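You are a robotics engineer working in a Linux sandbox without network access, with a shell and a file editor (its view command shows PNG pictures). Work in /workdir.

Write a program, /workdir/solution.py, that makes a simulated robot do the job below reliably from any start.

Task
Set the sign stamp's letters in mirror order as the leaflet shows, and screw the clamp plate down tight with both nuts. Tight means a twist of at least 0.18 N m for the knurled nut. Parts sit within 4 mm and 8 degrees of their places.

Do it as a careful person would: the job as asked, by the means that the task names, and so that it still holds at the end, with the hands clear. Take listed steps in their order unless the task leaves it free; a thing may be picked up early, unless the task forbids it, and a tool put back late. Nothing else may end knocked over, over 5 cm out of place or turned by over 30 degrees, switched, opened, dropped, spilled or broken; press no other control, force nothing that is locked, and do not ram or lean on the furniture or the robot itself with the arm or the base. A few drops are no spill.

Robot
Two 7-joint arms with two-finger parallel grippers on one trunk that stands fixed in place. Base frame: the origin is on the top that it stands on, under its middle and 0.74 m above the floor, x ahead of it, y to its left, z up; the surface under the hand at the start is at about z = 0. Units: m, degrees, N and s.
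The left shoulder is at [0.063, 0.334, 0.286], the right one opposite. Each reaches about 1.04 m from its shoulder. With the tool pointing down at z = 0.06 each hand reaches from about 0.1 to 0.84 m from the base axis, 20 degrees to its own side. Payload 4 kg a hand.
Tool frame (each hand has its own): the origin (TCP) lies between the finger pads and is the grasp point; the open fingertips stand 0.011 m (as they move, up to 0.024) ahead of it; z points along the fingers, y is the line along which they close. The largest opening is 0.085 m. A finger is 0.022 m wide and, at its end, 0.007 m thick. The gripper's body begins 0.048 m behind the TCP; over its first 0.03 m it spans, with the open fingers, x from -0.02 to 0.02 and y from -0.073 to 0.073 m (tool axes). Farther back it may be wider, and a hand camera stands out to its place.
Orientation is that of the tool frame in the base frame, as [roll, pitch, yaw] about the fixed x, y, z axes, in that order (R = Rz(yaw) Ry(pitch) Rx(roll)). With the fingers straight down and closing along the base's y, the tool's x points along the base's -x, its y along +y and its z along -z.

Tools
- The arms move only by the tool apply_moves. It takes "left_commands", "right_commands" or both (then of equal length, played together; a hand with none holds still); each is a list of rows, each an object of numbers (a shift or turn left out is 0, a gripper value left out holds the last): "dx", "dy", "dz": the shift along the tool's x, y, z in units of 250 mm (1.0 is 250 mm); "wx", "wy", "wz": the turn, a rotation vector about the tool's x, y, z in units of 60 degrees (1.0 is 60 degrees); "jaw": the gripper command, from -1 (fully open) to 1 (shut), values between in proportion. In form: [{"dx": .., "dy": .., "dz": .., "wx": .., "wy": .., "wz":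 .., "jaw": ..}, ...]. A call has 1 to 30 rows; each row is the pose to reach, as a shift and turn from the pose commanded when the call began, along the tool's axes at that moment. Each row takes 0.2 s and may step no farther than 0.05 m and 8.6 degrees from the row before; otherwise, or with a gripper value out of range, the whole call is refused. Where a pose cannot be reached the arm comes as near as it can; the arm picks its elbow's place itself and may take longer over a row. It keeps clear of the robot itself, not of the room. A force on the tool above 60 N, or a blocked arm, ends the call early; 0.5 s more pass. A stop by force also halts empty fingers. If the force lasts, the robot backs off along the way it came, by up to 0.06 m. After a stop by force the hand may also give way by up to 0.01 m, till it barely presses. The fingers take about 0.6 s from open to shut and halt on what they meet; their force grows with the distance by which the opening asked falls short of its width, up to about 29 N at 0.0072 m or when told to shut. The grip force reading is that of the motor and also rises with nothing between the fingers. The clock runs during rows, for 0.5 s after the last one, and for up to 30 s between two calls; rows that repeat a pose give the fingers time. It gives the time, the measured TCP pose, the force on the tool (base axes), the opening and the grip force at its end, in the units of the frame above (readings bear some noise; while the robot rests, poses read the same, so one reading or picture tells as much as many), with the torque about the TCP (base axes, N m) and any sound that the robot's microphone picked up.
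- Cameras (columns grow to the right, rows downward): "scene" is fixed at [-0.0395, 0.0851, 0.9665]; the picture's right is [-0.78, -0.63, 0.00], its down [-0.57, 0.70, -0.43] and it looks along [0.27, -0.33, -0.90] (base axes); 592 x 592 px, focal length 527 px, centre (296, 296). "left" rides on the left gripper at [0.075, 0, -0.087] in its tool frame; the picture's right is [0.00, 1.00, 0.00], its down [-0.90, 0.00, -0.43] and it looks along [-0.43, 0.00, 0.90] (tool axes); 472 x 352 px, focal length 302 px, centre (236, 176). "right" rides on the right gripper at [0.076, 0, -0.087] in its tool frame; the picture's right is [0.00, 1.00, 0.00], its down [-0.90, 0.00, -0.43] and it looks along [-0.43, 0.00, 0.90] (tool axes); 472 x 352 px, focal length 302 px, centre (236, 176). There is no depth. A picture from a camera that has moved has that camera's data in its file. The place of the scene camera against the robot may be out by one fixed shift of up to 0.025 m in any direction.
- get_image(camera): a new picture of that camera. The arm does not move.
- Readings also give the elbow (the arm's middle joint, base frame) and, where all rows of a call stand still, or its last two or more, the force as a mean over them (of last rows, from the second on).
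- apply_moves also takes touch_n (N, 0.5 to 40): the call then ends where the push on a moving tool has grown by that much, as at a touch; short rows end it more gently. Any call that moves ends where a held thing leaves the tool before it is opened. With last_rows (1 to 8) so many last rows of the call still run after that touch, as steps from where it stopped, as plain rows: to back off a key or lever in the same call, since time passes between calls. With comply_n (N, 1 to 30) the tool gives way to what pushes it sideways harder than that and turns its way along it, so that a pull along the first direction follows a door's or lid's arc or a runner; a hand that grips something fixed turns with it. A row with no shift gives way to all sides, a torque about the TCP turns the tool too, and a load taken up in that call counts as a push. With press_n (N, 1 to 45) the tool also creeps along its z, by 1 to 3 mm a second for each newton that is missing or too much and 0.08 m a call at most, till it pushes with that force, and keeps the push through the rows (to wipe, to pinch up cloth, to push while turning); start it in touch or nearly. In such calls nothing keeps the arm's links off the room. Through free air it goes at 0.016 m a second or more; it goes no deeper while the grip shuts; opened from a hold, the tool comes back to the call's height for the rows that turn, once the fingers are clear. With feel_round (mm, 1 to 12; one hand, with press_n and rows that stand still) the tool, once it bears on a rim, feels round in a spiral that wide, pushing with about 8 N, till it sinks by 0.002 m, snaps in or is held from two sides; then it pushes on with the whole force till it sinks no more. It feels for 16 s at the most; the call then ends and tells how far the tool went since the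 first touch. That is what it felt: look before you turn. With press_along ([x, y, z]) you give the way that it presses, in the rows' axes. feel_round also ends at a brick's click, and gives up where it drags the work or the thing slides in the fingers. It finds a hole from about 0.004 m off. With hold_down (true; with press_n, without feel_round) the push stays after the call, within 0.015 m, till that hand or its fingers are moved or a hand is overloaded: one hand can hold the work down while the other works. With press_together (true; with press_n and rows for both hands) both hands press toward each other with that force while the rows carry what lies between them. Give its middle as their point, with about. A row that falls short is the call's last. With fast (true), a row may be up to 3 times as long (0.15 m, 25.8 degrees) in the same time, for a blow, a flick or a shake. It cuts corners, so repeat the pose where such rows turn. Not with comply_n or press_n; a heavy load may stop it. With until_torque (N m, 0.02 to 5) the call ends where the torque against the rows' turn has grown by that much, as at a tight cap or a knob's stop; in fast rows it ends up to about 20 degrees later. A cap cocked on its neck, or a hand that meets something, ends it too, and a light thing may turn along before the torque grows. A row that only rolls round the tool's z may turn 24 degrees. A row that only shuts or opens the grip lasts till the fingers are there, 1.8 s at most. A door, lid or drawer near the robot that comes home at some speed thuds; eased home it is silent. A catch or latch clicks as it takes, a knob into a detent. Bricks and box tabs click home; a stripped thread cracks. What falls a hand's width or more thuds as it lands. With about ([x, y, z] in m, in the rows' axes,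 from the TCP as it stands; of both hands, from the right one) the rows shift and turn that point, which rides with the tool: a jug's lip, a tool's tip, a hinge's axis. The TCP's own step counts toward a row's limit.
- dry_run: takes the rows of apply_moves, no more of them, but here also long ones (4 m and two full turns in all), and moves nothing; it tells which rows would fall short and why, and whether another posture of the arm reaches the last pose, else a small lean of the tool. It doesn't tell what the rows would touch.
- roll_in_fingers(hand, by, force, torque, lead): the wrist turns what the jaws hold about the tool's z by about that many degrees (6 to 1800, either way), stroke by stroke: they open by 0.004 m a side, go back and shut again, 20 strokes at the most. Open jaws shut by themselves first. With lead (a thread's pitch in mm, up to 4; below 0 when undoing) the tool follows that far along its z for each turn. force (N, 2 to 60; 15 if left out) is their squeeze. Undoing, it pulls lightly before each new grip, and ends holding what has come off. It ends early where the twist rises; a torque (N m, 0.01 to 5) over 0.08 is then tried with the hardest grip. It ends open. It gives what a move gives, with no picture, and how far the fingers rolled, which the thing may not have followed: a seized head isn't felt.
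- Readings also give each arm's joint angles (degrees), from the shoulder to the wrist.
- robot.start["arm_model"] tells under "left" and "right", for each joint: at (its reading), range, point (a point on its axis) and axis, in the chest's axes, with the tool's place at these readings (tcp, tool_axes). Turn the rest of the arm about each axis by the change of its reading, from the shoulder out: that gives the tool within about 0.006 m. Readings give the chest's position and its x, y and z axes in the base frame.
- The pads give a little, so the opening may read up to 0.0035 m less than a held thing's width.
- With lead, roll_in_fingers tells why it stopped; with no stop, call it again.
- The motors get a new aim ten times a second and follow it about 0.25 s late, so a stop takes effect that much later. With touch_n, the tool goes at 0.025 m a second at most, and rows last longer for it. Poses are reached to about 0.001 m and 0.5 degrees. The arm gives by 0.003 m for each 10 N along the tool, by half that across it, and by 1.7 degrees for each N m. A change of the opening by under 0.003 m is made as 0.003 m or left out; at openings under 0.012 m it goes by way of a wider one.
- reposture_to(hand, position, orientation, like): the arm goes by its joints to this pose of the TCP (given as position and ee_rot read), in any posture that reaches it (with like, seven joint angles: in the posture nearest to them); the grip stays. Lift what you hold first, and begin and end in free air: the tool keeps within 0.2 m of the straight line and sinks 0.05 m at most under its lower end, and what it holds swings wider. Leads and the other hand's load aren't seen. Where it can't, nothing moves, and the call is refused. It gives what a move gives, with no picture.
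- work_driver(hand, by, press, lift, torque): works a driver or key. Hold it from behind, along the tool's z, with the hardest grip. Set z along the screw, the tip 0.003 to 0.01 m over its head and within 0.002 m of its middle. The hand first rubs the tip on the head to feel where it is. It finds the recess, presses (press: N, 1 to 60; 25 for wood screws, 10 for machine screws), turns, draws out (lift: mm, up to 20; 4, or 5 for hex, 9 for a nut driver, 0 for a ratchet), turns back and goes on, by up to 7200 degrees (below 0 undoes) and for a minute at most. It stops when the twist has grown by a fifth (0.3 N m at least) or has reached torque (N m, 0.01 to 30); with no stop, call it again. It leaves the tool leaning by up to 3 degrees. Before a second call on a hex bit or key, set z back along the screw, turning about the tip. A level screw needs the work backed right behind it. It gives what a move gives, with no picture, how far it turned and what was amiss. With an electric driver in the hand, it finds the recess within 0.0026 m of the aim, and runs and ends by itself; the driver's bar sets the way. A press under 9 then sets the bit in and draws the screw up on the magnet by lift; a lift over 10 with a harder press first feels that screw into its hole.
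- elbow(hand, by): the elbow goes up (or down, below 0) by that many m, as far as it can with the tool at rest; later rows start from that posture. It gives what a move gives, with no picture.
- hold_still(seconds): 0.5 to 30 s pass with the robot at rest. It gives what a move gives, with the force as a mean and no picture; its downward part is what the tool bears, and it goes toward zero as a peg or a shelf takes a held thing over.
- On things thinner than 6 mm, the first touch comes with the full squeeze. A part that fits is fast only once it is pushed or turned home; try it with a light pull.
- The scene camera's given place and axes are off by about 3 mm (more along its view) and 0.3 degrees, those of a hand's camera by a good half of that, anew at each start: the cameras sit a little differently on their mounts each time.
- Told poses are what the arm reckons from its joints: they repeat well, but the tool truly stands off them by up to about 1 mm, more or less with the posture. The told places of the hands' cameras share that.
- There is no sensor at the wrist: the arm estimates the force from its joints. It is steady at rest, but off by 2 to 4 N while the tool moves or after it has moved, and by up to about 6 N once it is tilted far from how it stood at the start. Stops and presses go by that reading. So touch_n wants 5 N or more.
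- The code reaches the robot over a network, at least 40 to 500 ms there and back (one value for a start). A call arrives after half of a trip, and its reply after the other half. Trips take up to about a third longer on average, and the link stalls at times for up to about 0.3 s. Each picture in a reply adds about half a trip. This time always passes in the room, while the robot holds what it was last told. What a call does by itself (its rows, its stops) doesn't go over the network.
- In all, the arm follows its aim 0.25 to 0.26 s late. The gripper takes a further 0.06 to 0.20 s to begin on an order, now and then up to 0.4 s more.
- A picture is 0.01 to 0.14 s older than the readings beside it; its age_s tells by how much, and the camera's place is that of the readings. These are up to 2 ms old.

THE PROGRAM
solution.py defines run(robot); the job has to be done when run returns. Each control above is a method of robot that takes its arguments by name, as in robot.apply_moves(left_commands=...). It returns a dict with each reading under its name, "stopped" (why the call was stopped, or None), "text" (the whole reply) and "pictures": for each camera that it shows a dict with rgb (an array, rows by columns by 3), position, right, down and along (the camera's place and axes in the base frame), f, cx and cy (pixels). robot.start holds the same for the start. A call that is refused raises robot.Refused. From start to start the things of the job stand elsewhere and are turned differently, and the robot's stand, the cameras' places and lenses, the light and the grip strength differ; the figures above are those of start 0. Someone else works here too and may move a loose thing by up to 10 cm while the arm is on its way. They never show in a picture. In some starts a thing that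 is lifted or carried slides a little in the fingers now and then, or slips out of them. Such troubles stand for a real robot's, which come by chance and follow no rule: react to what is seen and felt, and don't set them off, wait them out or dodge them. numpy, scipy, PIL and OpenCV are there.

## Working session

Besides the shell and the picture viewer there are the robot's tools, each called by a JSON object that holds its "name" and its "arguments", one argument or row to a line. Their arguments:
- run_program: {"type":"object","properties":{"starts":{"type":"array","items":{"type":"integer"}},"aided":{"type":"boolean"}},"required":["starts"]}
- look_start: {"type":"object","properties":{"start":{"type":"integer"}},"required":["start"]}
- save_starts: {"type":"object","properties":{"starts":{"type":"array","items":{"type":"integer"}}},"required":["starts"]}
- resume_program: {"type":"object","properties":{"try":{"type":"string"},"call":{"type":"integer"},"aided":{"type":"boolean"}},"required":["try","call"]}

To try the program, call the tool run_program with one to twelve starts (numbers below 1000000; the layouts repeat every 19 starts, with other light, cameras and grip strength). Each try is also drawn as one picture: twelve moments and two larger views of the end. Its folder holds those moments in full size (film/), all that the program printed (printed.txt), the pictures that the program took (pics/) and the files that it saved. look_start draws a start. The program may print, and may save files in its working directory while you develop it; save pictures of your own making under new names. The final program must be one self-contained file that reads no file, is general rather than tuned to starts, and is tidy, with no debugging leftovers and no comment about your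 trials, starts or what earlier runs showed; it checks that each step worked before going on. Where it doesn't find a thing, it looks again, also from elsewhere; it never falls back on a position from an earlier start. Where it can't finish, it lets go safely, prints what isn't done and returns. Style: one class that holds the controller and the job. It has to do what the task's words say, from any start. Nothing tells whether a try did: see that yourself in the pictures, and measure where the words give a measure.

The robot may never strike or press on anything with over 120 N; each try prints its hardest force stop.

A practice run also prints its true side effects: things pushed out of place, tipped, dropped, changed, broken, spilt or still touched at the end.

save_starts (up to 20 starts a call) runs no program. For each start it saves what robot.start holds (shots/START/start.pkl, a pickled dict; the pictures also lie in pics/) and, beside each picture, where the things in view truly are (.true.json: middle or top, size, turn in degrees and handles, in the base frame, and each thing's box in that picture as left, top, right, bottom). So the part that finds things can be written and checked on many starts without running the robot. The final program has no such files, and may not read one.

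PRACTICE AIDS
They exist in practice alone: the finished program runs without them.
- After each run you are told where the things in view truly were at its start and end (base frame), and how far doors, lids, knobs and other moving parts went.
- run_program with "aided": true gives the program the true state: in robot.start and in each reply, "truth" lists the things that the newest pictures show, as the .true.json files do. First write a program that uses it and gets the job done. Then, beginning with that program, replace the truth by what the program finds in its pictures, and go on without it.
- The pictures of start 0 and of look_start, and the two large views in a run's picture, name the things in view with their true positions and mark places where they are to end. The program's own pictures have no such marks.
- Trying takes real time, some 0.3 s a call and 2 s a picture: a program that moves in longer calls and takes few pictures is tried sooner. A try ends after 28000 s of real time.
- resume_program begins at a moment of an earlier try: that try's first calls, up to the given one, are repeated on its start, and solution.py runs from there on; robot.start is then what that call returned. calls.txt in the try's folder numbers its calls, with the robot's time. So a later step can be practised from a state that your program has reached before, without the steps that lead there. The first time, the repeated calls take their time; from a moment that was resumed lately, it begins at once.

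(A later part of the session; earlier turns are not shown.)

```bash
cd /workdir && ls runs | tail -20 && cmp solution.py dev/final_v1.py && echo same && wc -l solution.py && for s in 2283 2665 4002; do echo "== $s"; cat runs/040_start$s/printed.txt; done
```

```text
035_start69
035_start73
035_start75
036_start75
037_start75
038_start65
039_start75
040_start1900
040_start2092
040_start2283
040_start2474
040_start2665
040_start2856
040_start3047
040_start3243
040_start3434
040_start3625
040_start3817
040_start4002
tmp
same
2048 solution.py
== 2283
At 527 s the left hand is without its plate, which is sought again.
Done: the letters are set, the plate is on and both nuts are tight.
== 2665
At 209 s the right hand is without its stamp, which is sought again.
Done: the letters are set, the plate is on and both nuts are tight.
== 4002
At 144 s the left hand is without its stamp, which is sought again.
Done: the letters are set, the plate is on and both nuts are tight.
```

```bash
cd /workdir && sed -n 1,420p solution.py
```

```text
"""Sets the letters of a sign stamp in mirror order and screws the clamp plate down with both nuts.

Lengths are in metres and angles in degrees. A pose is a 4 x 4 matrix. The frame of a part has its
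origin in the middle of its underside; on the bed and on a stamp, x runs along the row of letters
and y towards their heads.
"""
import collections
import contextlib
import itertools
from types import SimpleNamespace

import cv2
import numpy as np
from numpy.linalg import inv, norm
from scipy import ndimage
from scipy.spatial.transform import Rotation


def turn(axis, degrees):
    """Poses that turn about the x, y or z axis."""
    angle = np.radians(np.asarray(degrees, float))
    i, j = {"x": (1, 2), "y": (2, 0), "z": (0, 1)}[axis]
    pose = np.tile(np.eye(4), angle.shape + (1, 1))
    pose[..., i, i] = pose[..., j, j] = np.cos(angle)
    pose[..., j, i], pose[..., i, j] = np.sin(angle), -np.sin(angle)
    return pose


def shift(x=0.0, y=0.0, z=0.0):
    pose = np.eye(4)
    pose[:3, 3] = x, y, z
    return pose


def flat(x, y, yaw, z=0.0):
    return shift(x, y, z) @ turn("z", yaw)


def from_vector(vector):
    """The pose with this shift and this rotation vector."""
    pose = shift(*vector[:3])
    pose[:3, :3] = Rotation.from_rotvec(np.radians(vector[3:])).as_matrix()
    return pose


def to_vector(pose):
    spin = np.degrees(Rotation.from_matrix(pose[..., :3, :3]).as_rotvec())
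    return np.concatenate([pose[..., :3, 3], spin], axis=-1)


def carry(pose, points):
    """Points given in the frame of a pose (or of many), told in the frame around it."""
    return np.asarray(points, float) @ np.swapaxes(pose[..., :3, :3], -1, -2) + pose[..., None, :3, 3]


def yaw_of(pose):
    return np.degrees(np.arctan2(pose[1, 0], pose[0, 0]))


def lean_of(pose):
    """How far the z axis stands off the vertical."""
    return np.degrees(np.arccos(np.clip(pose[2, 2], -1, 1)))


def apart(first, second):
    """The level distance between two poses."""
    return norm(first[:2, 3] - second[:2, 3])


def wrap(degrees):
    return (degrees + 180) % 360 - 180


def unit(vector):
    return vector / (norm(vector) + 1e-12)


def level(distance, degrees):
    """The spread, in six freedoms, of a thing that can only slide and turn on a level top."""
    return [distance, distance, 0, 0, 0, degrees]


def oblong(length, width, y=0.0):
    return np.array([(-1, -1), (1, -1), (1, 1), (-1, 1)]) * [length / 2, width / 2] + [0, y]


def circle(radius, count):
    return radius * turn("z", np.arange(count) * 360 / count)[:, :2, 0]


def corners_of(boxes):
    return np.array([carry(pose, np.array(list(itertools.product((-1, 1), repeat=3))) * half) for pose, half in boxes])


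def box(x, y, z):
    """A box from its three spans, as its pose and its half sizes."""
    spans = np.array([x, y, z], float)
    return shift(*spans.mean(axis=1)), abs(spans[:, 1] - spans[:, 0]) / 2


# What the leaflet shows, from left to right as seen from above; the upper row comes first.
ROWS = ((0.021, ("G", "N", "I", "R", "P", "S")), (-0.021, ("daisy", "R", "I", "A", "F", "daisy")))
SAME_UPSIDE_DOWN = ("I", "N", "daisy")

# The parts.
STAMP_WIDTH, STAMP_DEPTH, STAMP_BODY, STAMP_TOP = 0.0196, 0.022, 0.035, 0.037
FOOT_DEPTH, FOOT_TOP = 0.030, 0.007
BED_LENGTH, BED_WIDTH, BED_TOP = 0.244, 0.090, 0.0184
POCKET_LENGTH, POCKET_WIDTH, POCKET_FLOOR = 0.1214, 0.031, 0.012
ROW_GAP = 0.0018  # the room beside a stamp that is lowered into its row
STUD_X, STUD_TOP, STUD_RADIUS = 0.100, 0.037, 0.003
PLATE_LENGTH, PLATE_WIDTH, PLATE_THICK = 0.232, 0.082, 0.006
WINDOW_LENGTH, WINDOW_WIDTH = 0.126, 0.024
BAR_GRIP = 0.016  # from the plate's middle to half way between an edge and the far side of the bar between the windows
PLATE_ON_REST, PLATE_ON_BED = 0.014, POCKET_FLOOR + FOOT_TOP
NUT_RADIUS, NUT_THICK, NUT_BORE, KNURL = 0.013, 0.010, 0.0036, 45.0
NUT_SEAT = PLATE_ON_BED + PLATE_THICK
LEAFLET_WIDTH, LEAFLET_LENGTH, LEAFLET_LEAN, WALL_BEHIND = 0.42, 0.33, 25.0, 0.185


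def block(length, width, bottom, top, x=0.0, y=0.0):
    return box((x - length / 2, x + length / 2), (y - width / 2, y + width / 2), (bottom, top))


SOLIDS = {
    "stamp": [block(STAMP_WIDTH, FOOT_DEPTH, 0, FOOT_TOP), block(STAMP_WIDTH, STAMP_DEPTH, 0, STAMP_TOP)],
    "nut": [(turn("z", a) @ shift(z=NUT_THICK / 2), np.array([0.012, 0.005, NUT_THICK / 2])) for a in (0, 45, 90, 135)],
    "bed": [block(BED_LENGTH, BED_WIDTH, 0, BED_TOP)]
    + [block(0.006, 0.006, 0, STUD_TOP, x) for x in (-STUD_X, STUD_X)],
    "plate": [block(PLATE_LENGTH, PLATE_WIDTH, 0, PLATE_THICK)],
    "rest": [block(0.012, 0.09, 0, PLATE_ON_REST, x) for x in (-0.078, 0.078)]
    + [block(0.168, 0.014, 0, PLATE_ON_REST)],
    "leaflet": [(turn("x", -LEAFLET_LEAN) @ shift(0, 0.04, LEAFLET_LENGTH / 2),
                 np.array([LEAFLET_WIDTH / 2 + 0.04, 0.04, LEAFLET_LENGTH / 2])),
                box((-1, 1), (WALL_BEHIND, WALL_BEHIND + 0.3), (0, 1.5))],
}

OPAQUE = {
    "stamp": [block(STAMP_WIDTH, FOOT_DEPTH, 0, FOOT_TOP), block(STAMP_WIDTH, STAMP_DEPTH, 0, STAMP_BODY)],
    "nut": [(pose, half - 0.0005) for pose, half in SOLIDS["nut"]],
    "plate": [block(PLATE_LENGTH, width, 0, PLATE_THICK, 0, y)
              for width, y in ((0.008, -0.037), (0.018, 0), (0.008, 0.037))]
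    + [block(0.053, PLATE_WIDTH, 0, PLATE_THICK, x) for x in (-0.0895, 0.0895)],
}
GLYPH_BOX = block(0.016, 0.018, STAMP_BODY, STAMP_TOP)
MIDDLE = {"stamp": 0.018, "nut": NUT_THICK / 2, "plate": PLATE_THICK / 2}

# The ways in which a small part can lie, each with the turn about the vertical after which it looks the same.
LIES = {"stamp": [(np.eye(4), 180), (turn("y", 90), 360), (turn("x", 98), 360), (turn("x", 180), 180)],
        "nut": [(np.eye(4), 1), (turn("x", 90), 180)]}

# The axes along which a small part can be gripped, each with the height on the part at which it is gripped.
AXES = {"stamp": [((1, 0, 0), 0.029), ((0, 1, 0), 0.029), ((0, 0, 1), STAMP_TOP / 2)],
        "nut": [((x, y, 0), NUT_THICK / 2) for x, y in circle(1, 12)[:6]]}

# How the large parts are sought: the height of the map, the colours that speak for them, and oblongs (weight, length,
# width, y).
PATTERNS = {
    "bed": (BED_TOP, {"bright": 1, "dark": 0.4},
            [(2, BED_LENGTH, BED_WIDTH, 0), (-1, BED_LENGTH + 0.036, BED_WIDTH + 0.03, 0)]),
    "plate": (PLATE_THICK, {"dark": 1, "bright": 0.3, "wood": -0.7},
              [(2, PLATE_LENGTH, PLATE_WIDTH, 0), (-1, PLATE_LENGTH + 0.036, PLATE_WIDTH + 0.03, 0)]
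              + [(-2, WINDOW_LENGTH, WINDOW_WIDTH, y) for y, _ in ROWS]),
    "leaflet": (0.0, {"paper": 1}, [(2, LEAFLET_WIDTH, 0.016, 0.008), (-1, LEAFLET_WIDTH + 0.04, 0.036, -0.002)]),
}

# The outlines of the raised glyphs as seen from above, as x, y pairs in tenths of a millimetre.
GLYPHS = {
    "A": ["-20 89 -79 -89 -45 -89 -31 -44 31 -44 45 -89 79 -89 20 89",
          "22 -16 -22 -16 0 55"],
    "F": ["-65 89 -65 60 28 60 28 5 -62 5 -62 -24 28 -24 28 -89 64 -89 64 89"],
    "G": ["12 88 -22 89 -44 82 -64 68 -74 46 -44 36 -36 50 -22 58 6 60 28 50 41 32 46 0 42 -26 26 -51 6 -60 -22 -58 "
          "-46 -45 -46 -24 -9 -24 -9 4 -80 4 -79 -60 -58 -76 -28 -88 2 -90 34 -82 56 -66 73 -38 79 -4 76 26 66 54 "
          "52 71 36 82"],
    "I": ["-18 -89 18 -89 18 89 -18 89"],
    "N": ["-75 -89 -38 -89 43 40 43 -89 75 -89 75 89 38 89 -43 -40 -43 89 -75 89"],
    "P": ["-58 76 -72 56 -75 28 -68 4 -56 -12 -34 -24 -10 -27 35 -27 35 -89 70 -89 70 89 -16 89 -40 85",
          "35 60 35 3 -16 3 -33 15 -38 33 -31 51 -12 60"],
    "R": ["78 89 -20 89 -46 82 -62 68 -70 46 -68 20 -54 -4 -34 -17 -77 -89 -38 -89 2 -22 43 -22 43 -89 78 -89",
          "-30 50 -16 59 43 59 43 8 -16 9 -30 20 -34 35"],
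    "S": ["-44 82 -62 64 -66 46 -36 42 -20 59 8 62 26 57 33 44 22 29 -36 11 -56 2 -70 -14 -74 -34 -69 -62 -50 -80 "
          "-18 -89 26 -88 54 -76 67 -61 74 -42 44 -36 28 -55 2 -62 -20 -59 -38 -48 -39 -34 -22 -20 28 -6 56 8 67 30 "
          "66 54 56 70 38 83 10 89 -14 89"],
    "daisy": ["50 -29 69 -22 79 0 69 22 50 29 54 48 40 68 15 71 0 58 -15 71 -40 68 -54 48 -50 29 -69 22 -79 0 -69 -22 "
              "-50 -29 -54 -48 -40 -68 -15 -71 0 -58 15 -71 40 -68 54 -48"],
}
PATCH_STEP = 0.0009  # the size of a pixel in the small pictures by which glyphs are told apart
SHARP = 0.0009  # the size of a pixel on a thing, under which a picture is good enough to take the thing by

# The robot.
SIDE = {"left": 1.0, "right": -1.0}
SHOULDER = {hand: np.array([0.06, 0.33 * side, 0.286]) for hand, side in SIDE.items()}
UPPER_ARM, FOREARM, WRIST_TO_TCP, FULL_OPENING = 0.4208, 0.3143, 0.3095, 0.085
WRIST_REACH, ROLL_RANGE = (0.252, 0.722), 176.0
MAST_BOX = box((-0.09, 0.073), (-0.025, 0.025), (0.06, 0.096))
MAST_RODS = [((0, 0, -0.03), (0, 0, 0.02), 0.05), ((0, 0, 0.02), (0, 0, 0.1), 0.033),
             ((0, 0, 0.1), (-0.185, 0, 0.7), 0.02)]
DOWN = turn("x", 180)  # the tool points down, with its camera on the +x side
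CRUISE, TALLEST = 0.34, 0.3  # the TCP's height in unknown air, and that of the tallest thing on the table
UPRIGHT = 0.309  # the wrist's distance from the arm's base at which, at that height, the upper arm stands upright
HOVER = {"stamp": 0.06, "nut": 0.07, "plate": 0.1}  # how far back a hand stands to look at a thing before taking it
NUT_OPENING, STROKE = 0.035, 112.5  # the opening between strokes on a nut, and the turn of one stroke
EASY_REACH = (0.28, 0.68)  # the distances from an arm's base at which a roll leaves the elbow and the wrist some play
NUT_GRIP = 0.0145  # the height of the pads' middle over a carried nut's underside
NUT_FLATS, NUT_FORCE = 0.024, 28.0  # the opening on the flats of a nut, and the squeeze, in N, with which it is turned
FULL_SQUEEZE = 0.008  # how far under a thing's width the opening has to be asked for a hand's whole strength
PAD = 0.012  # how far the middle of the pads lies ahead of the TCP
TOUCH = 6.0  # the push, in N, that counts as a touch
MOST_CALLS = 1150  # the job is given up after so many calls to the robot

# Where a hand overlooks the table from: bearings, outwards from ahead, and distances from the arm's base.
LOOKOUTS = ((-72, 0.22), (-45, 0.36), (-15, 0.36), (25, 0.28), (75, 0.18))

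# The map of free air.
MAP_CORNER, MAP_SHAPE, MAP_CELL = np.array([-0.2, -0.75, 0.0]), (80, 120, 32), 0.0125
MAP_POINTS = MAP_CORNER + (np.moveaxis(np.indices(MAP_SHAPE), 0, -1) + 0.5) * MAP_CELL


class SignStamp:
    """Drives both arms, finds the parts with the hand cameras and does the job."""

    def __init__(self, robot):
        self.robot = robot
        self.state, self.calls = robot.start, 0
        self.random, self.numbers = np.random.default_rng(0), itertools.count()
        self.aim = {hand: self.tool(hand) for hand in SIDE}  # the poses last commanded, from which rows count
        self.doubt = {hand: 1.0 for hand in SIDE}  # the share of the next miss that is put down to an error in the aim
        self.mount = {hand: np.eye(4) for hand in SIDE}  # from each camera's told pose to its true one
        self.table_tint = {}
        self.outlines, self.bank = {}, None
        self.things = []  # each is loose, stray (lying anyhow), held, set (in a slot), fixed or gone
        self.bed = self.plate = self.leaflet = None
        self.slots = list(self.places())
        self.held = {hand: None for hand in SIDE}
        self.spill = None  # where a thing went missing, till that place has been looked at
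        self.wary = False  # whether a thing has ever gone missing, so that parts may lie anyhow
        self.unchecked = False  # whether the bed is due for an inspection
        self.seen_free = np.zeros(MAP_SHAPE, bool)
        self.explained = np.zeros(MAP_SHAPE[:2], bool)
        self.roomy = [shoulder[:2] + point for shoulder in SHOULDER.values() for point in circle(0.08, 8)]
        self.clutter = None
        self.parked, self.calibrated = set(), set()
        self.barred = []  # hovers that turned out to be of no use
        self.misses = []  # places at which a thing could not be taken
        self.latest = None  # the picture taken since the last move, if any

    # ---------------------------------------------------------------- control

    def call(self, control, **arguments):
        self.calls += 1
        if self.calls == MOST_CALLS:
            raise RuntimeError("too much went wrong")
        return getattr(self.robot, control)(**arguments)

    def tool(self, hand):
        pose = shift(*self.state[hand + "_position"])
        pose[:3, :3] = Rotation.from_euler("xyz", self.state[hand + "_ee_rot"], degrees=True).as_matrix()
        return pose

    def opening(self, hand):
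        return self.state[hand + "_gripper_width"]

    def rows(self, hand, poses):
        """Tool poses as the robot's rows, with turns that run on smoothly past half a circle."""
        steps = to_vector(inv(self.aim[hand]) @ np.asarray(poses))
        for before, spin in zip(steps[:, 3:], steps[1:, 3:]):
            other_way = spin * (1 - 360 / max(norm(spin), 1e-6))
            if norm(other_way - before) < norm(spin - before):
                spin[:] = other_way
        steps /= [0.25] * 3 + [60] * 3
        return [dict(zip(("dx", "dy", "dz", "wx", "wy", "wz"), step.tolist())) for step in steps]

    def play(self, hand, poses, opening=None, **options):
        """Runs the tool through poses; gives the reason if it did not get to the last."""
        self.parked.discard(hand)
        self.latest = None
        for first in range(0, len(poses), 30):
            part = poses[first:first + 30]
            rows = self.rows(hand, part)
            if opening is not None:
                rows = [dict(row, jaw=float(np.clip(1 - 2 * opening / FULL_OPENING, -1, 1))) for row in rows]
            self.state = self.call("apply_moves", **{hand + "_commands": rows}, **options)
            reason = self.state["stopped"] or next((key for key in self.state if "out of reach" in key), None)
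            in_air = not options and not np.allclose(part[0], part[-1])
            self.note_aim(hand, part[-1], reason or "press_n" in options, in_air)
            if reason:
                return reason
        return None

    def note_aim(self, hand, goal, astray, in_air):
        """Keeps the commanded pose: it is taken from the readings after a stop, and drawn towards them in free air."""
        miss, share = to_vector(inv(goal) @ self.tool(hand)), 0.0
        if astray or norm(miss[:3]) > 0.006 or norm(miss[3:]) > 3:
            share = self.doubt[hand] = 1.0
        elif in_air:
            share, self.doubt[hand] = self.doubt[hand], max(self.doubt[hand] / 2, 0.3)
        self.aim[hand] = goal @ from_vector(miss * share)

    @staticmethod
    def line(start, goal, stride):
        vector = to_vector(inv(start) @ goal)
        count = int(max(norm(vector[:3]) / stride, norm(vector[3:]) / 7)) + 1
        return np.array([start @ from_vector(vector * (k + 1) / count) for k in range(count)])

    def straight(self, hand, goal, stride=0.025, **options):
        return self.play(hand, self.line(self.aim[hand], goal, stride), **options)

    def lift(self, hand, height, **options):
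        return self.straight(hand, shift(z=height) @ self.aim[hand], **options)

    def set_jaw(self, hand, opening):
        self.play(hand, [self.aim[hand]], opening)

    def can_follow(self, hand, poses):
        """Asks the robot whether its arm gets through these poses."""
        picks = np.unique(np.linspace(0, len(poses) - 1, 30).round().astype(int))
        try:
            reply = self.call("dry_run", **{hand + "_commands": self.rows(hand, np.asarray(poses)[picks])})
        except self.robot.Refused:
            return False
        return not any("fall short" in key for key in reply)

    def reposture(self, hand, pose):
        """Goes by the joints to a pose where the tool stands already, with the elbow straight up."""
        orientation = Rotation.from_matrix(pose[:3, :3]).as_euler("xyz", degrees=True)
        try:
            self.state = self.call("reposture_to", hand=hand, position=pose[:3, 3].tolist(),
                                   orientation=orientation.tolist(), like=self.joints_for(hand, pose).tolist())
        except self.robot.Refused:
            return False
        self.note_aim(hand, pose, True, False)
        return not self.state["stopped"]

    def raise_elbow(self, hand, allowed):
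        """Puts the elbow up again if it has strayed sideways by more than allowed."""
        bearing = self.to_polar(hand, self.tool(hand))[0]
        if abs((self.state[hand + "_elbow"] - SHOULDER[hand]) @ turn("z", bearing)[:3, 1]) > allowed:
            with contextlib.suppress(self.robot.Refused):
                self.state = self.call("elbow", hand=hand, by=0.3)

    # ---------------------------------------------------------------- reach and clearance

    @staticmethod
    def joints_for(hand, pose):
        """The joint angles that give a tool pose with the elbow straight up."""
        mirror = np.diag([1, SIDE[hand], 1, 1])
        pose = mirror @ pose @ mirror
        x, y, z = pose[:3, 3] - WRIST_TO_TCP * pose[:3, 2] - SHOULDER["left"]
        cosine = (x * x + y * y + z * z - UPPER_ARM ** 2 - FOREARM ** 2) / (2 * UPPER_ARM * FOREARM)
        bend = np.arccos(np.clip(cosine, -1, 1))
        pitch = np.arctan2(np.hypot(x, y), z) - np.arctan2(FOREARM * np.sin(bend), UPPER_ARM + FOREARM * np.cos(bend))
        swing, pitch, bend = np.degrees([np.arctan2(y, x), pitch, bend])
        wrist = turn("y", -pitch - bend) @ turn("z", -swing) @ pose @ turn("z", 180)
        twist = (np.degrees(np.arctan2(wrist[1, 2], wrist[0, 2])) + 90) % 180 - 90
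        wrist = turn("z", -twist) @ wrist
        nod, roll = np.degrees([np.arctan2(wrist[0, 2], wrist[2, 2]), np.arctan2(wrist[1, 0], wrist[1, 1])])
        return np.array([-swing, pitch, 0, bend, twist, nod, roll])

    @staticmethod
    def to_polar(hand, pose):
        """A tool pose as the wrist's bearing and distance from the arm's base, the height, the roll and two leans."""
        x, y, _ = pose[:3, 3] - WRIST_TO_TCP * pose[:3, 2] - SHOULDER[hand]
        bearing = np.degrees(np.arctan2(y, x))
        local = turn("z", -bearing) @ pose @ DOWN
        axis = np.cross([0, 0, 1], local[:3, 2])
        lean = axis / max(norm(axis), 1e-9) * lean_of(local)
        roll = yaw_of(from_vector(np.r_[0, 0, 0, -lean]) @ local)
        return np.array([bearing, np.hypot(x, y), pose[2, 3], roll, lean[0], lean[1]])

    @staticmethod
    def from_polar(hand, polar):
        bearing, radius, height, roll = np.moveaxis(np.atleast_2d(polar)[:, :4], 1, 0)
        lean = np.tile(np.eye(4), (len(roll), 1, 1))
        lean[:, :3, :3] = Rotation.from_rotvec(np.radians(np.c_[np.atleast_2d(polar)[:, 4:], 0 * roll])).as_matrix()
        swing = turn("z", bearing)
        poses = swing @ lean @ turn("z", roll) @ DOWN
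        poses[:, :3, 3] = SHOULDER[hand] + radius[:, None] * swing[:, :3, 0] + WRIST_TO_TCP * poses[:, :3, 2]
        poses[:, 2, 3] = height
        return poses

    @staticmethod
    def in_reach(hand, poses):
        distance = norm(poses[:, :3, 3] - WRIST_TO_TCP * poses[:, :3, 2] - SHOULDER[hand], axis=1)
        return bool(np.all((distance > WRIST_REACH[0]) & (distance < WRIST_REACH[1])))

    def attainable(self, hand, poses):
        """Whether the arm's joints allow a short straight move through these poses."""
        if not self.in_reach(hand, poses):
            return False
        joints = self.joints_for(hand, poses[-1])
        return abs(joints[0]) < 170 and abs(joints[5]) < 112 and abs(self.to_polar(hand, poses[-1])[3]) < ROLL_RANGE

    @staticmethod
    def fingertip(opening):
        """How far the fingertips stand ahead of the TCP."""
        return 0.011 + np.sqrt(0.057 ** 2 - (min(opening, FULL_OPENING) / 2 - 0.0046) ** 2) - 0.043

    def lowest_finger(self, pose, opening):
        """The height of the fingers' lowest corner at a tool pose."""
        return carry(pose, np.c_[oblong(0.022, opening + 0.014), np.full(4, self.fingertip(opening))])[:, 2].min()

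    def hand_balls(self, opening):
        """Balls (x, y, z, radius) in the tool frame that together cover the hand."""
        tip, inner = self.fingertip(opening), opening / 2
        balls = [(0, 0, -0.066, 0.024), (0, 0, -0.1, 0.04), (0, 0, -0.13, 0.042)]
        balls += [(0.05, 0, -0.115, 0.018), (0.079, 0, -0.1, 0.023)]
        balls += [(0, 0, z, 0.048) for z in (-0.17, -0.21, -0.25, -0.29)]
        balls += [(0.056, y, -0.17, 0.027) for y in (-0.026, 0, 0.026)]
        for side in (-1, 1):
            balls += [(x, side * (inner + 0.0035), tip - 0.004, 0.004) for x in (-0.007, 0, 0.007)]
            balls += [(x, side * (inner + 0.005), tip - z, 0.006) for x in (-0.005, 0.005) for z in (0.013, 0.024)]
            balls += [(x, side * (inner + 0.009), tip - 0.037, 0.01) for x in (-0.005, 0.005)]
            balls += [(x, side * (inner + 0.018), tip - 0.055, 0.014) for x in (-0.006, 0.006)]
            balls += [(0, side * (0.4 * inner + 0.04), -0.062, 0.016), (0, side * 0.052, -0.088, 0.016)]
        return np.array(balls)

    @staticmethod
    def load_balls(kind, grip):
        if kind == "stamp":
            balls = [(x, y, 0.005, 0.006) for x in (-0.005, 0.005) for y in (-0.01, 0.01)]
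```

View /workdir/runs/040_start2283/film.png

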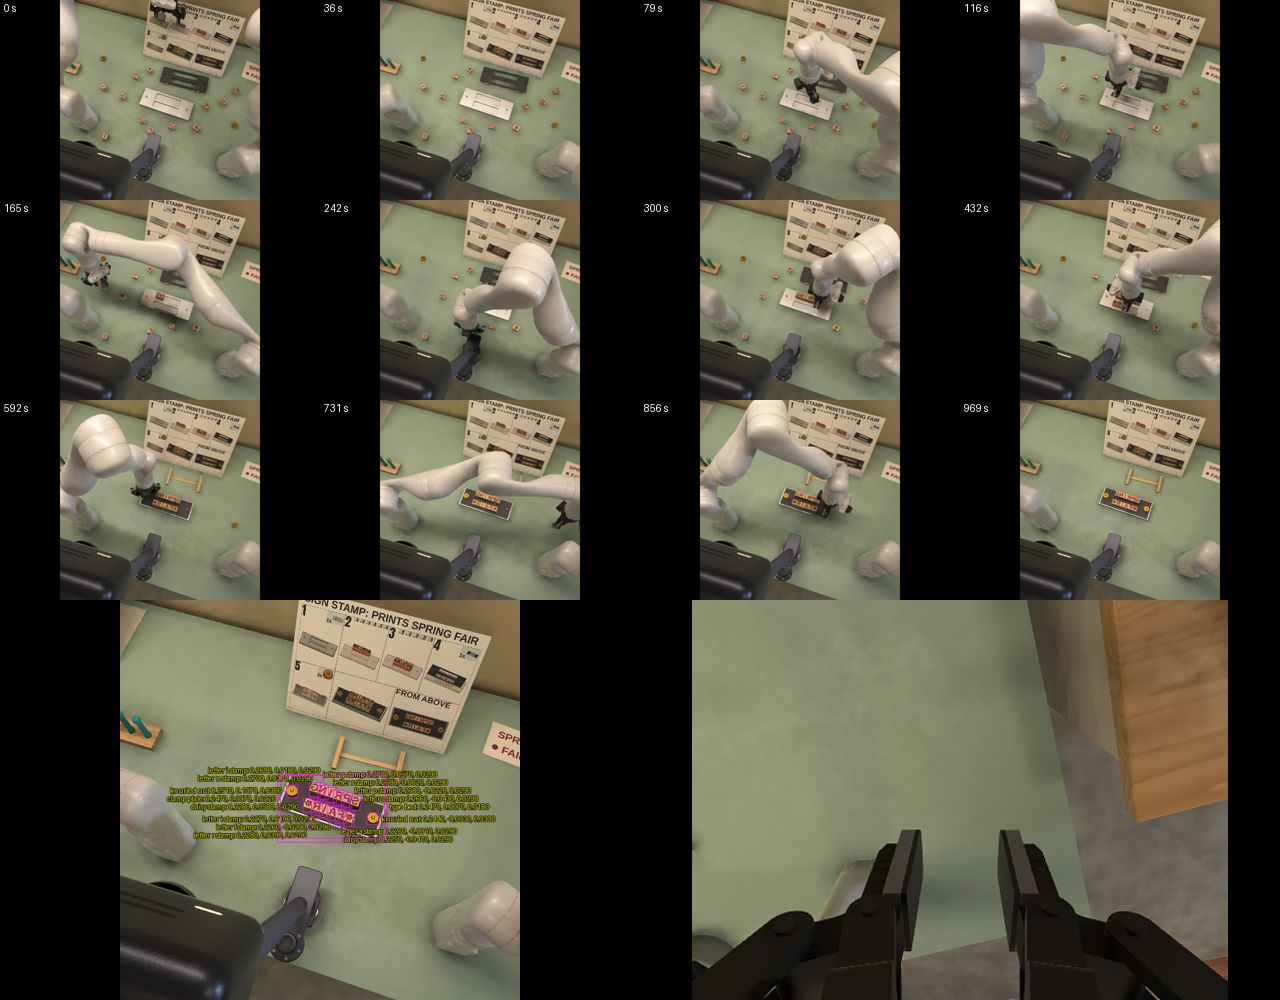

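```bash
cd /workdir && ls runs/040_start2283 | head; for p in "2283 500 545" "2665 190 220" "4002 128 155"; do set -- $p; echo "=== $1"; head -2 runs/040_start$1/calls.txt | cut -c1-200; python3 - "$1" "$2" "$3" <<'E'
import sys,re
s,a,b=sys.argv[1],float(sys.argv[2]),float(sys.argv[3])
for l in open(f'/workdir/runs/040_start{s}/calls.txt'):
    m=re.findall(r'(\d+\.\d+)\s*s',l)
    if m and a<=float(m[0])<=b: print(l.rstrip()[:220])
E
done
```

```text
calls.txt
film
film.png
pics
printed.txt
solution.py
=== 2283
1 3.6 s apply_moves
2 5.0 s apply_moves
320 500.0 s apply_moves
321 501.1 s apply_moves
322 501.2 s get_image
323 502.8 s dry_run
324 504.7 s apply_moves
325 505.9 s elbow
326 506.1 s get_image
327 506.3 s dry_run
328 509.9 s apply_moves
329 510.1 s get_image
330 510.9 s dry_run
331 512.5 s apply_moves
332 512.6 s get_image
333 514.1 s apply_moves
334 516.7 s apply_moves
335 518.3 s apply_moves
336 519.3 s apply_moves
337 521.2 s apply_moves
338 521.3 s dry_run
339 522.6 s apply_moves
340 522.7 s get_image
341 525.6 s apply_moves
342 527.2 s apply_moves
343 527.4 s dry_run
344 530.2 s apply_moves
345 531.2 s elbow
346 531.3 s get_image
347 534.3 s dry_run
348 535.4 s apply_moves
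349 536.3 s elbow
350 536.5 s get_image
351 538.5 s dry_run
352 542.1 s apply_moves
353 542.2 s get_image
354 544.3 s dry_run
=== 2665
1 2.3 s apply_moves
2 4.1 s apply_moves
102 190.2 s dry_run
103 194.2 s apply_moves
104 194.7 s dry_run
105 197.4 s apply_moves
106 200.0 s apply_moves
107 201.9 s apply_moves
108 202.4 s get_image
109 204.1 s apply_moves
110 207.1 s apply_moves
111 208.8 s apply_moves
112 210.4 s apply_moves
113 212.2 s apply_moves
114 212.7 s dry_run
115 215.4 s apply_moves
116 217.3 s apply_moves
117 217.8 s get_image
118 218.7 s dry_run
=== 4002
1 2.9 s apply_moves
2 4.0 s apply_moves
85 131.8 s apply_moves
86 133.0 s apply_moves
87 134.4 s apply_moves
88 135.8 s apply_moves
89 136.7 s apply_moves
90 136.8 s get_image
91 137.0 s dry_run
92 139.6 s apply_moves
93 139.6 s get_image
94 140.6 s apply_moves
95 143.3 s apply_moves
96 144.5 s apply_moves
97 145.6 s apply_moves
98 147.0 s apply_moves
99 147.0 s dry_run
100 149.2 s apply_moves
101 150.1 s elbow
102 150.1 s get_image
103 150.4 s dry_run
104 152.1 s apply_moves
105 152.2 s get_image
106 153.1 s apply_moves
```

```bash
cd /workdir && grep -n "is without its" -B32 -A22 solution.py | sed -n 1,120p; grep -n "self.lose\|self.lost\|def lose\|def lost" solution.py
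```

```text
1386-            gap = self.room(hand, deepest, hover, balls, ignore)
1387-            if gap > 0:  # the shut fingers must not catch a neighbour, nor the hover lie among clutter
1388-                gap = min(gap, self.gaps(hand, [deepest], self.hand_balls(width - 0.002), ignore)[0] + 0.001)
1389-                gap *= self.gaps(hand, [hover], balls, ignore)[0] > 0.002
1390-            if slot and kind != "nut" and gap > 0:
1391-                goal = self.bed.pose @ slot.place @ inv(grip)
1392-                gap = min(gap, self.room(hand, goal, shift(z=0.07) @ goal, balls, [thing, *on_bed]))
1393-            if gap > (0.002 if slot and kind != "plate" else 0.0):
1394-                step, awry = to_vector(inv(self.tool(hand)) @ hover), self.awry(kind, self.resting(kind, grip))
1395-                cost = norm(step[:3]) + norm(step[3:]) / 600 + 0.3 * (hand in self.parked) + 0.1 * self.cramped(hand)
1396-                cost += 20 * abs(grip[0, 3]) * (kind == "plate")
1397-                cost += 15 * max(EASY_REACH[0] - self.distance(hand, slot), 0) if slot else 0
1398-                cost += lean_of(grasp @ DOWN) / 100 + 0.3 * (grasp[2, 0] < -0.1) + 1.5 * awry
1399-                cost += 100 * max(0.008 - gap, 0) - 1.2 * self.in_view(hand, thing, hover)
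1400-                strain = max(self.to_polar(hand, grasp)[1] - 0.6, 0)
1401-                cost += 10 * strain + 2 * (kind == "nut" and self.cramped(hand))
1402-                yield SimpleNamespace(thing=thing, hand=hand, grip=grip, flip=flip, grasp=grasp, hover=hover,
1403-                                      opening=opening, awry=awry, strain=strain, direct=slot is not None, cost=cost)
1404-
1405-    @staticmethod
1406-    def alike(first, second):
1407-        step = to_vector(inv(first) @ second)
1408-        return norm(step[:3]) < 0.012 and norm(step[3:]) < 16
1409-
1410-    def in_view(self, hand, thing, hover):
1411-        """Whether the hand stands at this hover and has just seen the thing from there."""
1412-        return self.latest is not None and thing.seen_in == self.latest.number and self.alike(self.tool(hand), hover)
1413-
1414-    def holds(self, hand):
1415-        """Whether the hand still has its load; a lost one is struck off, to be sought again."""
1416-        load = self.held[hand]
1417-        if load is not None and abs(self.opening(hand) - self.width(load.kind, load.grip)) > 0.006:
1418:            print(f"At {self.state['t']:.0f} s the {hand} hand is without its {load.kind}, which is sought again.")
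1419-            self.forget(load)
1420-            self.held[hand] = None
1421-        return self.held[hand] is not None
1422-
1423-    def take(self, way):
1424-        """Goes down from the hover, shuts the fingers on the thing and comes back with it."""
1425-        hand, thing = way.hand, way.thing
1426-        self.straight(hand, way.grasp @ shift(z=-0.04), opening=way.opening)
1427-        self.straight(hand, way.grasp, stride=0.004, touch_n=TOUCH + 2)
1428-        if norm(self.tool(hand)[:3, 3] - way.grasp[:3, 3]) < 0.004:
1429-            thing.grip = way.grip.copy()
1430-            thing.grip[[0, 2], 3] = (inv(self.tool(hand)) @ thing.pose)[[0, 2], 3]
1431-            self.set_jaw(hand, 0.0)
1432-            thing.state, thing.hand, self.held[hand] = "held", hand, thing
1433-            if self.holds(hand):
1434-                self.lift(hand, 0.012, stride=0.006)
1435-            else:
1436-                self.set_jaw(hand, way.opening)
1437-        else:
1438-            self.forget(thing)
1439-        self.straight(hand, way.hover, stride=0.015)
1440-        return self.holds(hand)
```

```bash
cd /workdir && for s in 2283 2665 4002; do echo == $s; ls runs/040_start$s/pics | grep png | tr '\n' ' ' | cut -c1-1600; echo; grep -c get_image runs/040_start$s/calls.txt; done; cat runs/040_start2283/pics/$(ls runs/040_start2283/pics | grep json | tail -1)
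```

```text
== 2283
000_left.png 000_right.png 000_scene.png 012_left.png 016_left.png 019_left.png 023_left.png 027_left.png 033_right.png 036_right.png 040_right.png 043_right.png 047_right.png 053_right.png 057_right.png 062_right.png 070_left.png 075_left.png 080_left.png 083_left.png 093_left.png 101_left.png 107_right.png 116_right.png 125_right.png 130_right.png 140_right.png 148_right.png 151_right.png 160_right.png 170_right.png 173_right.png 182_right.png 189_right.png 192_right.png 201_right.png 208_right.png 212_right.png 220_right.png 228_right.png 231_right.png 240_right.png 247_right.png 250_right.png 259_right.png 268_right.png 271_right.png 279_right.png 286_right.png 289_right.png 297_right.png 305_right.png 308_right.png 316_right.png 324_right.png 327_right.png 336_right.png 343_right.png 348_left.png 357_left.png 364_left.png 369_left.png 372_left.png 375_left.png 383_left.png 389_left.png 394_left.png 397_left.png 400_left.png 408_left.png 416_left.png 419_left.png 519_left.png 527_left.png 534_left.png 537_left.png 636_left.png 657_left.png 660_left.png 

76
== 2665
000_left.png 000_right.png 000_scene.png 011_left.png 015_left.png 018_left.png 022_left.png 031_right.png 035_right.png 040_right.png 048_right.png 058_right.png 065_right.png 073_left.png 077_left.png 082_left.png 086_left.png 096_left.png 103_left.png 107_left.png 116_left.png 126_left.png 134_right.png 144_right.png 149_right.png 164_right.png 172_right.png 180_left.png 188_left.png 198_left.png 201_left.png 210_left.png 218_left.png 222_left.png 231_left.png 240_left.png 243_left.png 252_left.png 258_left.png 266_right.png 275_right.png 283_right.png 291_left.png 300_left.png 307_left.png 312_left.png 321_left.png 330_left.png 334_left.png 342_left.png 351_left.png 354_left.png 362_left.png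 370_left.png 375_left.png 384_left.png 392_left.png 395_left.png 403_left.png 410_left.png 414_left.png 422_left.png 430_left.png 433_left.png 436_left.png 439_left.png 447_left.png 465_left.png 468_left.png 476_left.png 483_left.png 487_left.png 586_left.png 594_right.png 601_left.png 609_right.png 617_right.png 624_right.png 639_right.png 646_right.png 651_right.png 752_left.png 781_left.png 784_left.png 

81
== 4002
000_left.png 000_right.png 000_scene.png 010_left.png 014_left.png 017_left.png 021_left.png 024_left.png 030_right.png 033_right.png 037_right.png 041_right.png 045_right.png 051_right.png 057_left.png 060_left.png 064_left.png 067_left.png 077_left.png 086_left.png 090_left.png 099_left.png 107_left.png 111_left.png 121_left.png 124_left.png 135_left.png 143_left.png 146_left.png 155_left.png 164_left.png 167_left.png 176_left.png 184_left.png 189_right.png 198_right.png 206_right.png 209_right.png 218_right.png 225_right.png 228_right.png 237_right.png 243_right.png 254_right.png 257_right.png 266_right.png 273_right.png 279_left.png 287_left.png 293_left.png 297_left.png 305_left.png 312_left.png 316_left.png 324_left.png 330_left.png 335_left.png 343_left.png 352_left.png 356_left.png 366_left.png 375_left.png 379_left.png 382_left.png 385_left.png 393_left.png 412_left.png 417_right.png 425_right.png 433_right.png 436_right.png 542_left.png 550_left.png 557_left.png 560_left.png 665_right.png 694_right.png 697_right.png 

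75
{"position": [0.2855, -0.0565, 0.2566], "right": [-0.8661, -0.4999, 0.0002], "down": [-0.4517, 0.7827, 0.4281], "along": [-0.2141, 0.3707, -0.9037], "f": 301.7, "cx": 236.0, "cy": 176.0, "age_s": 0.049}
```

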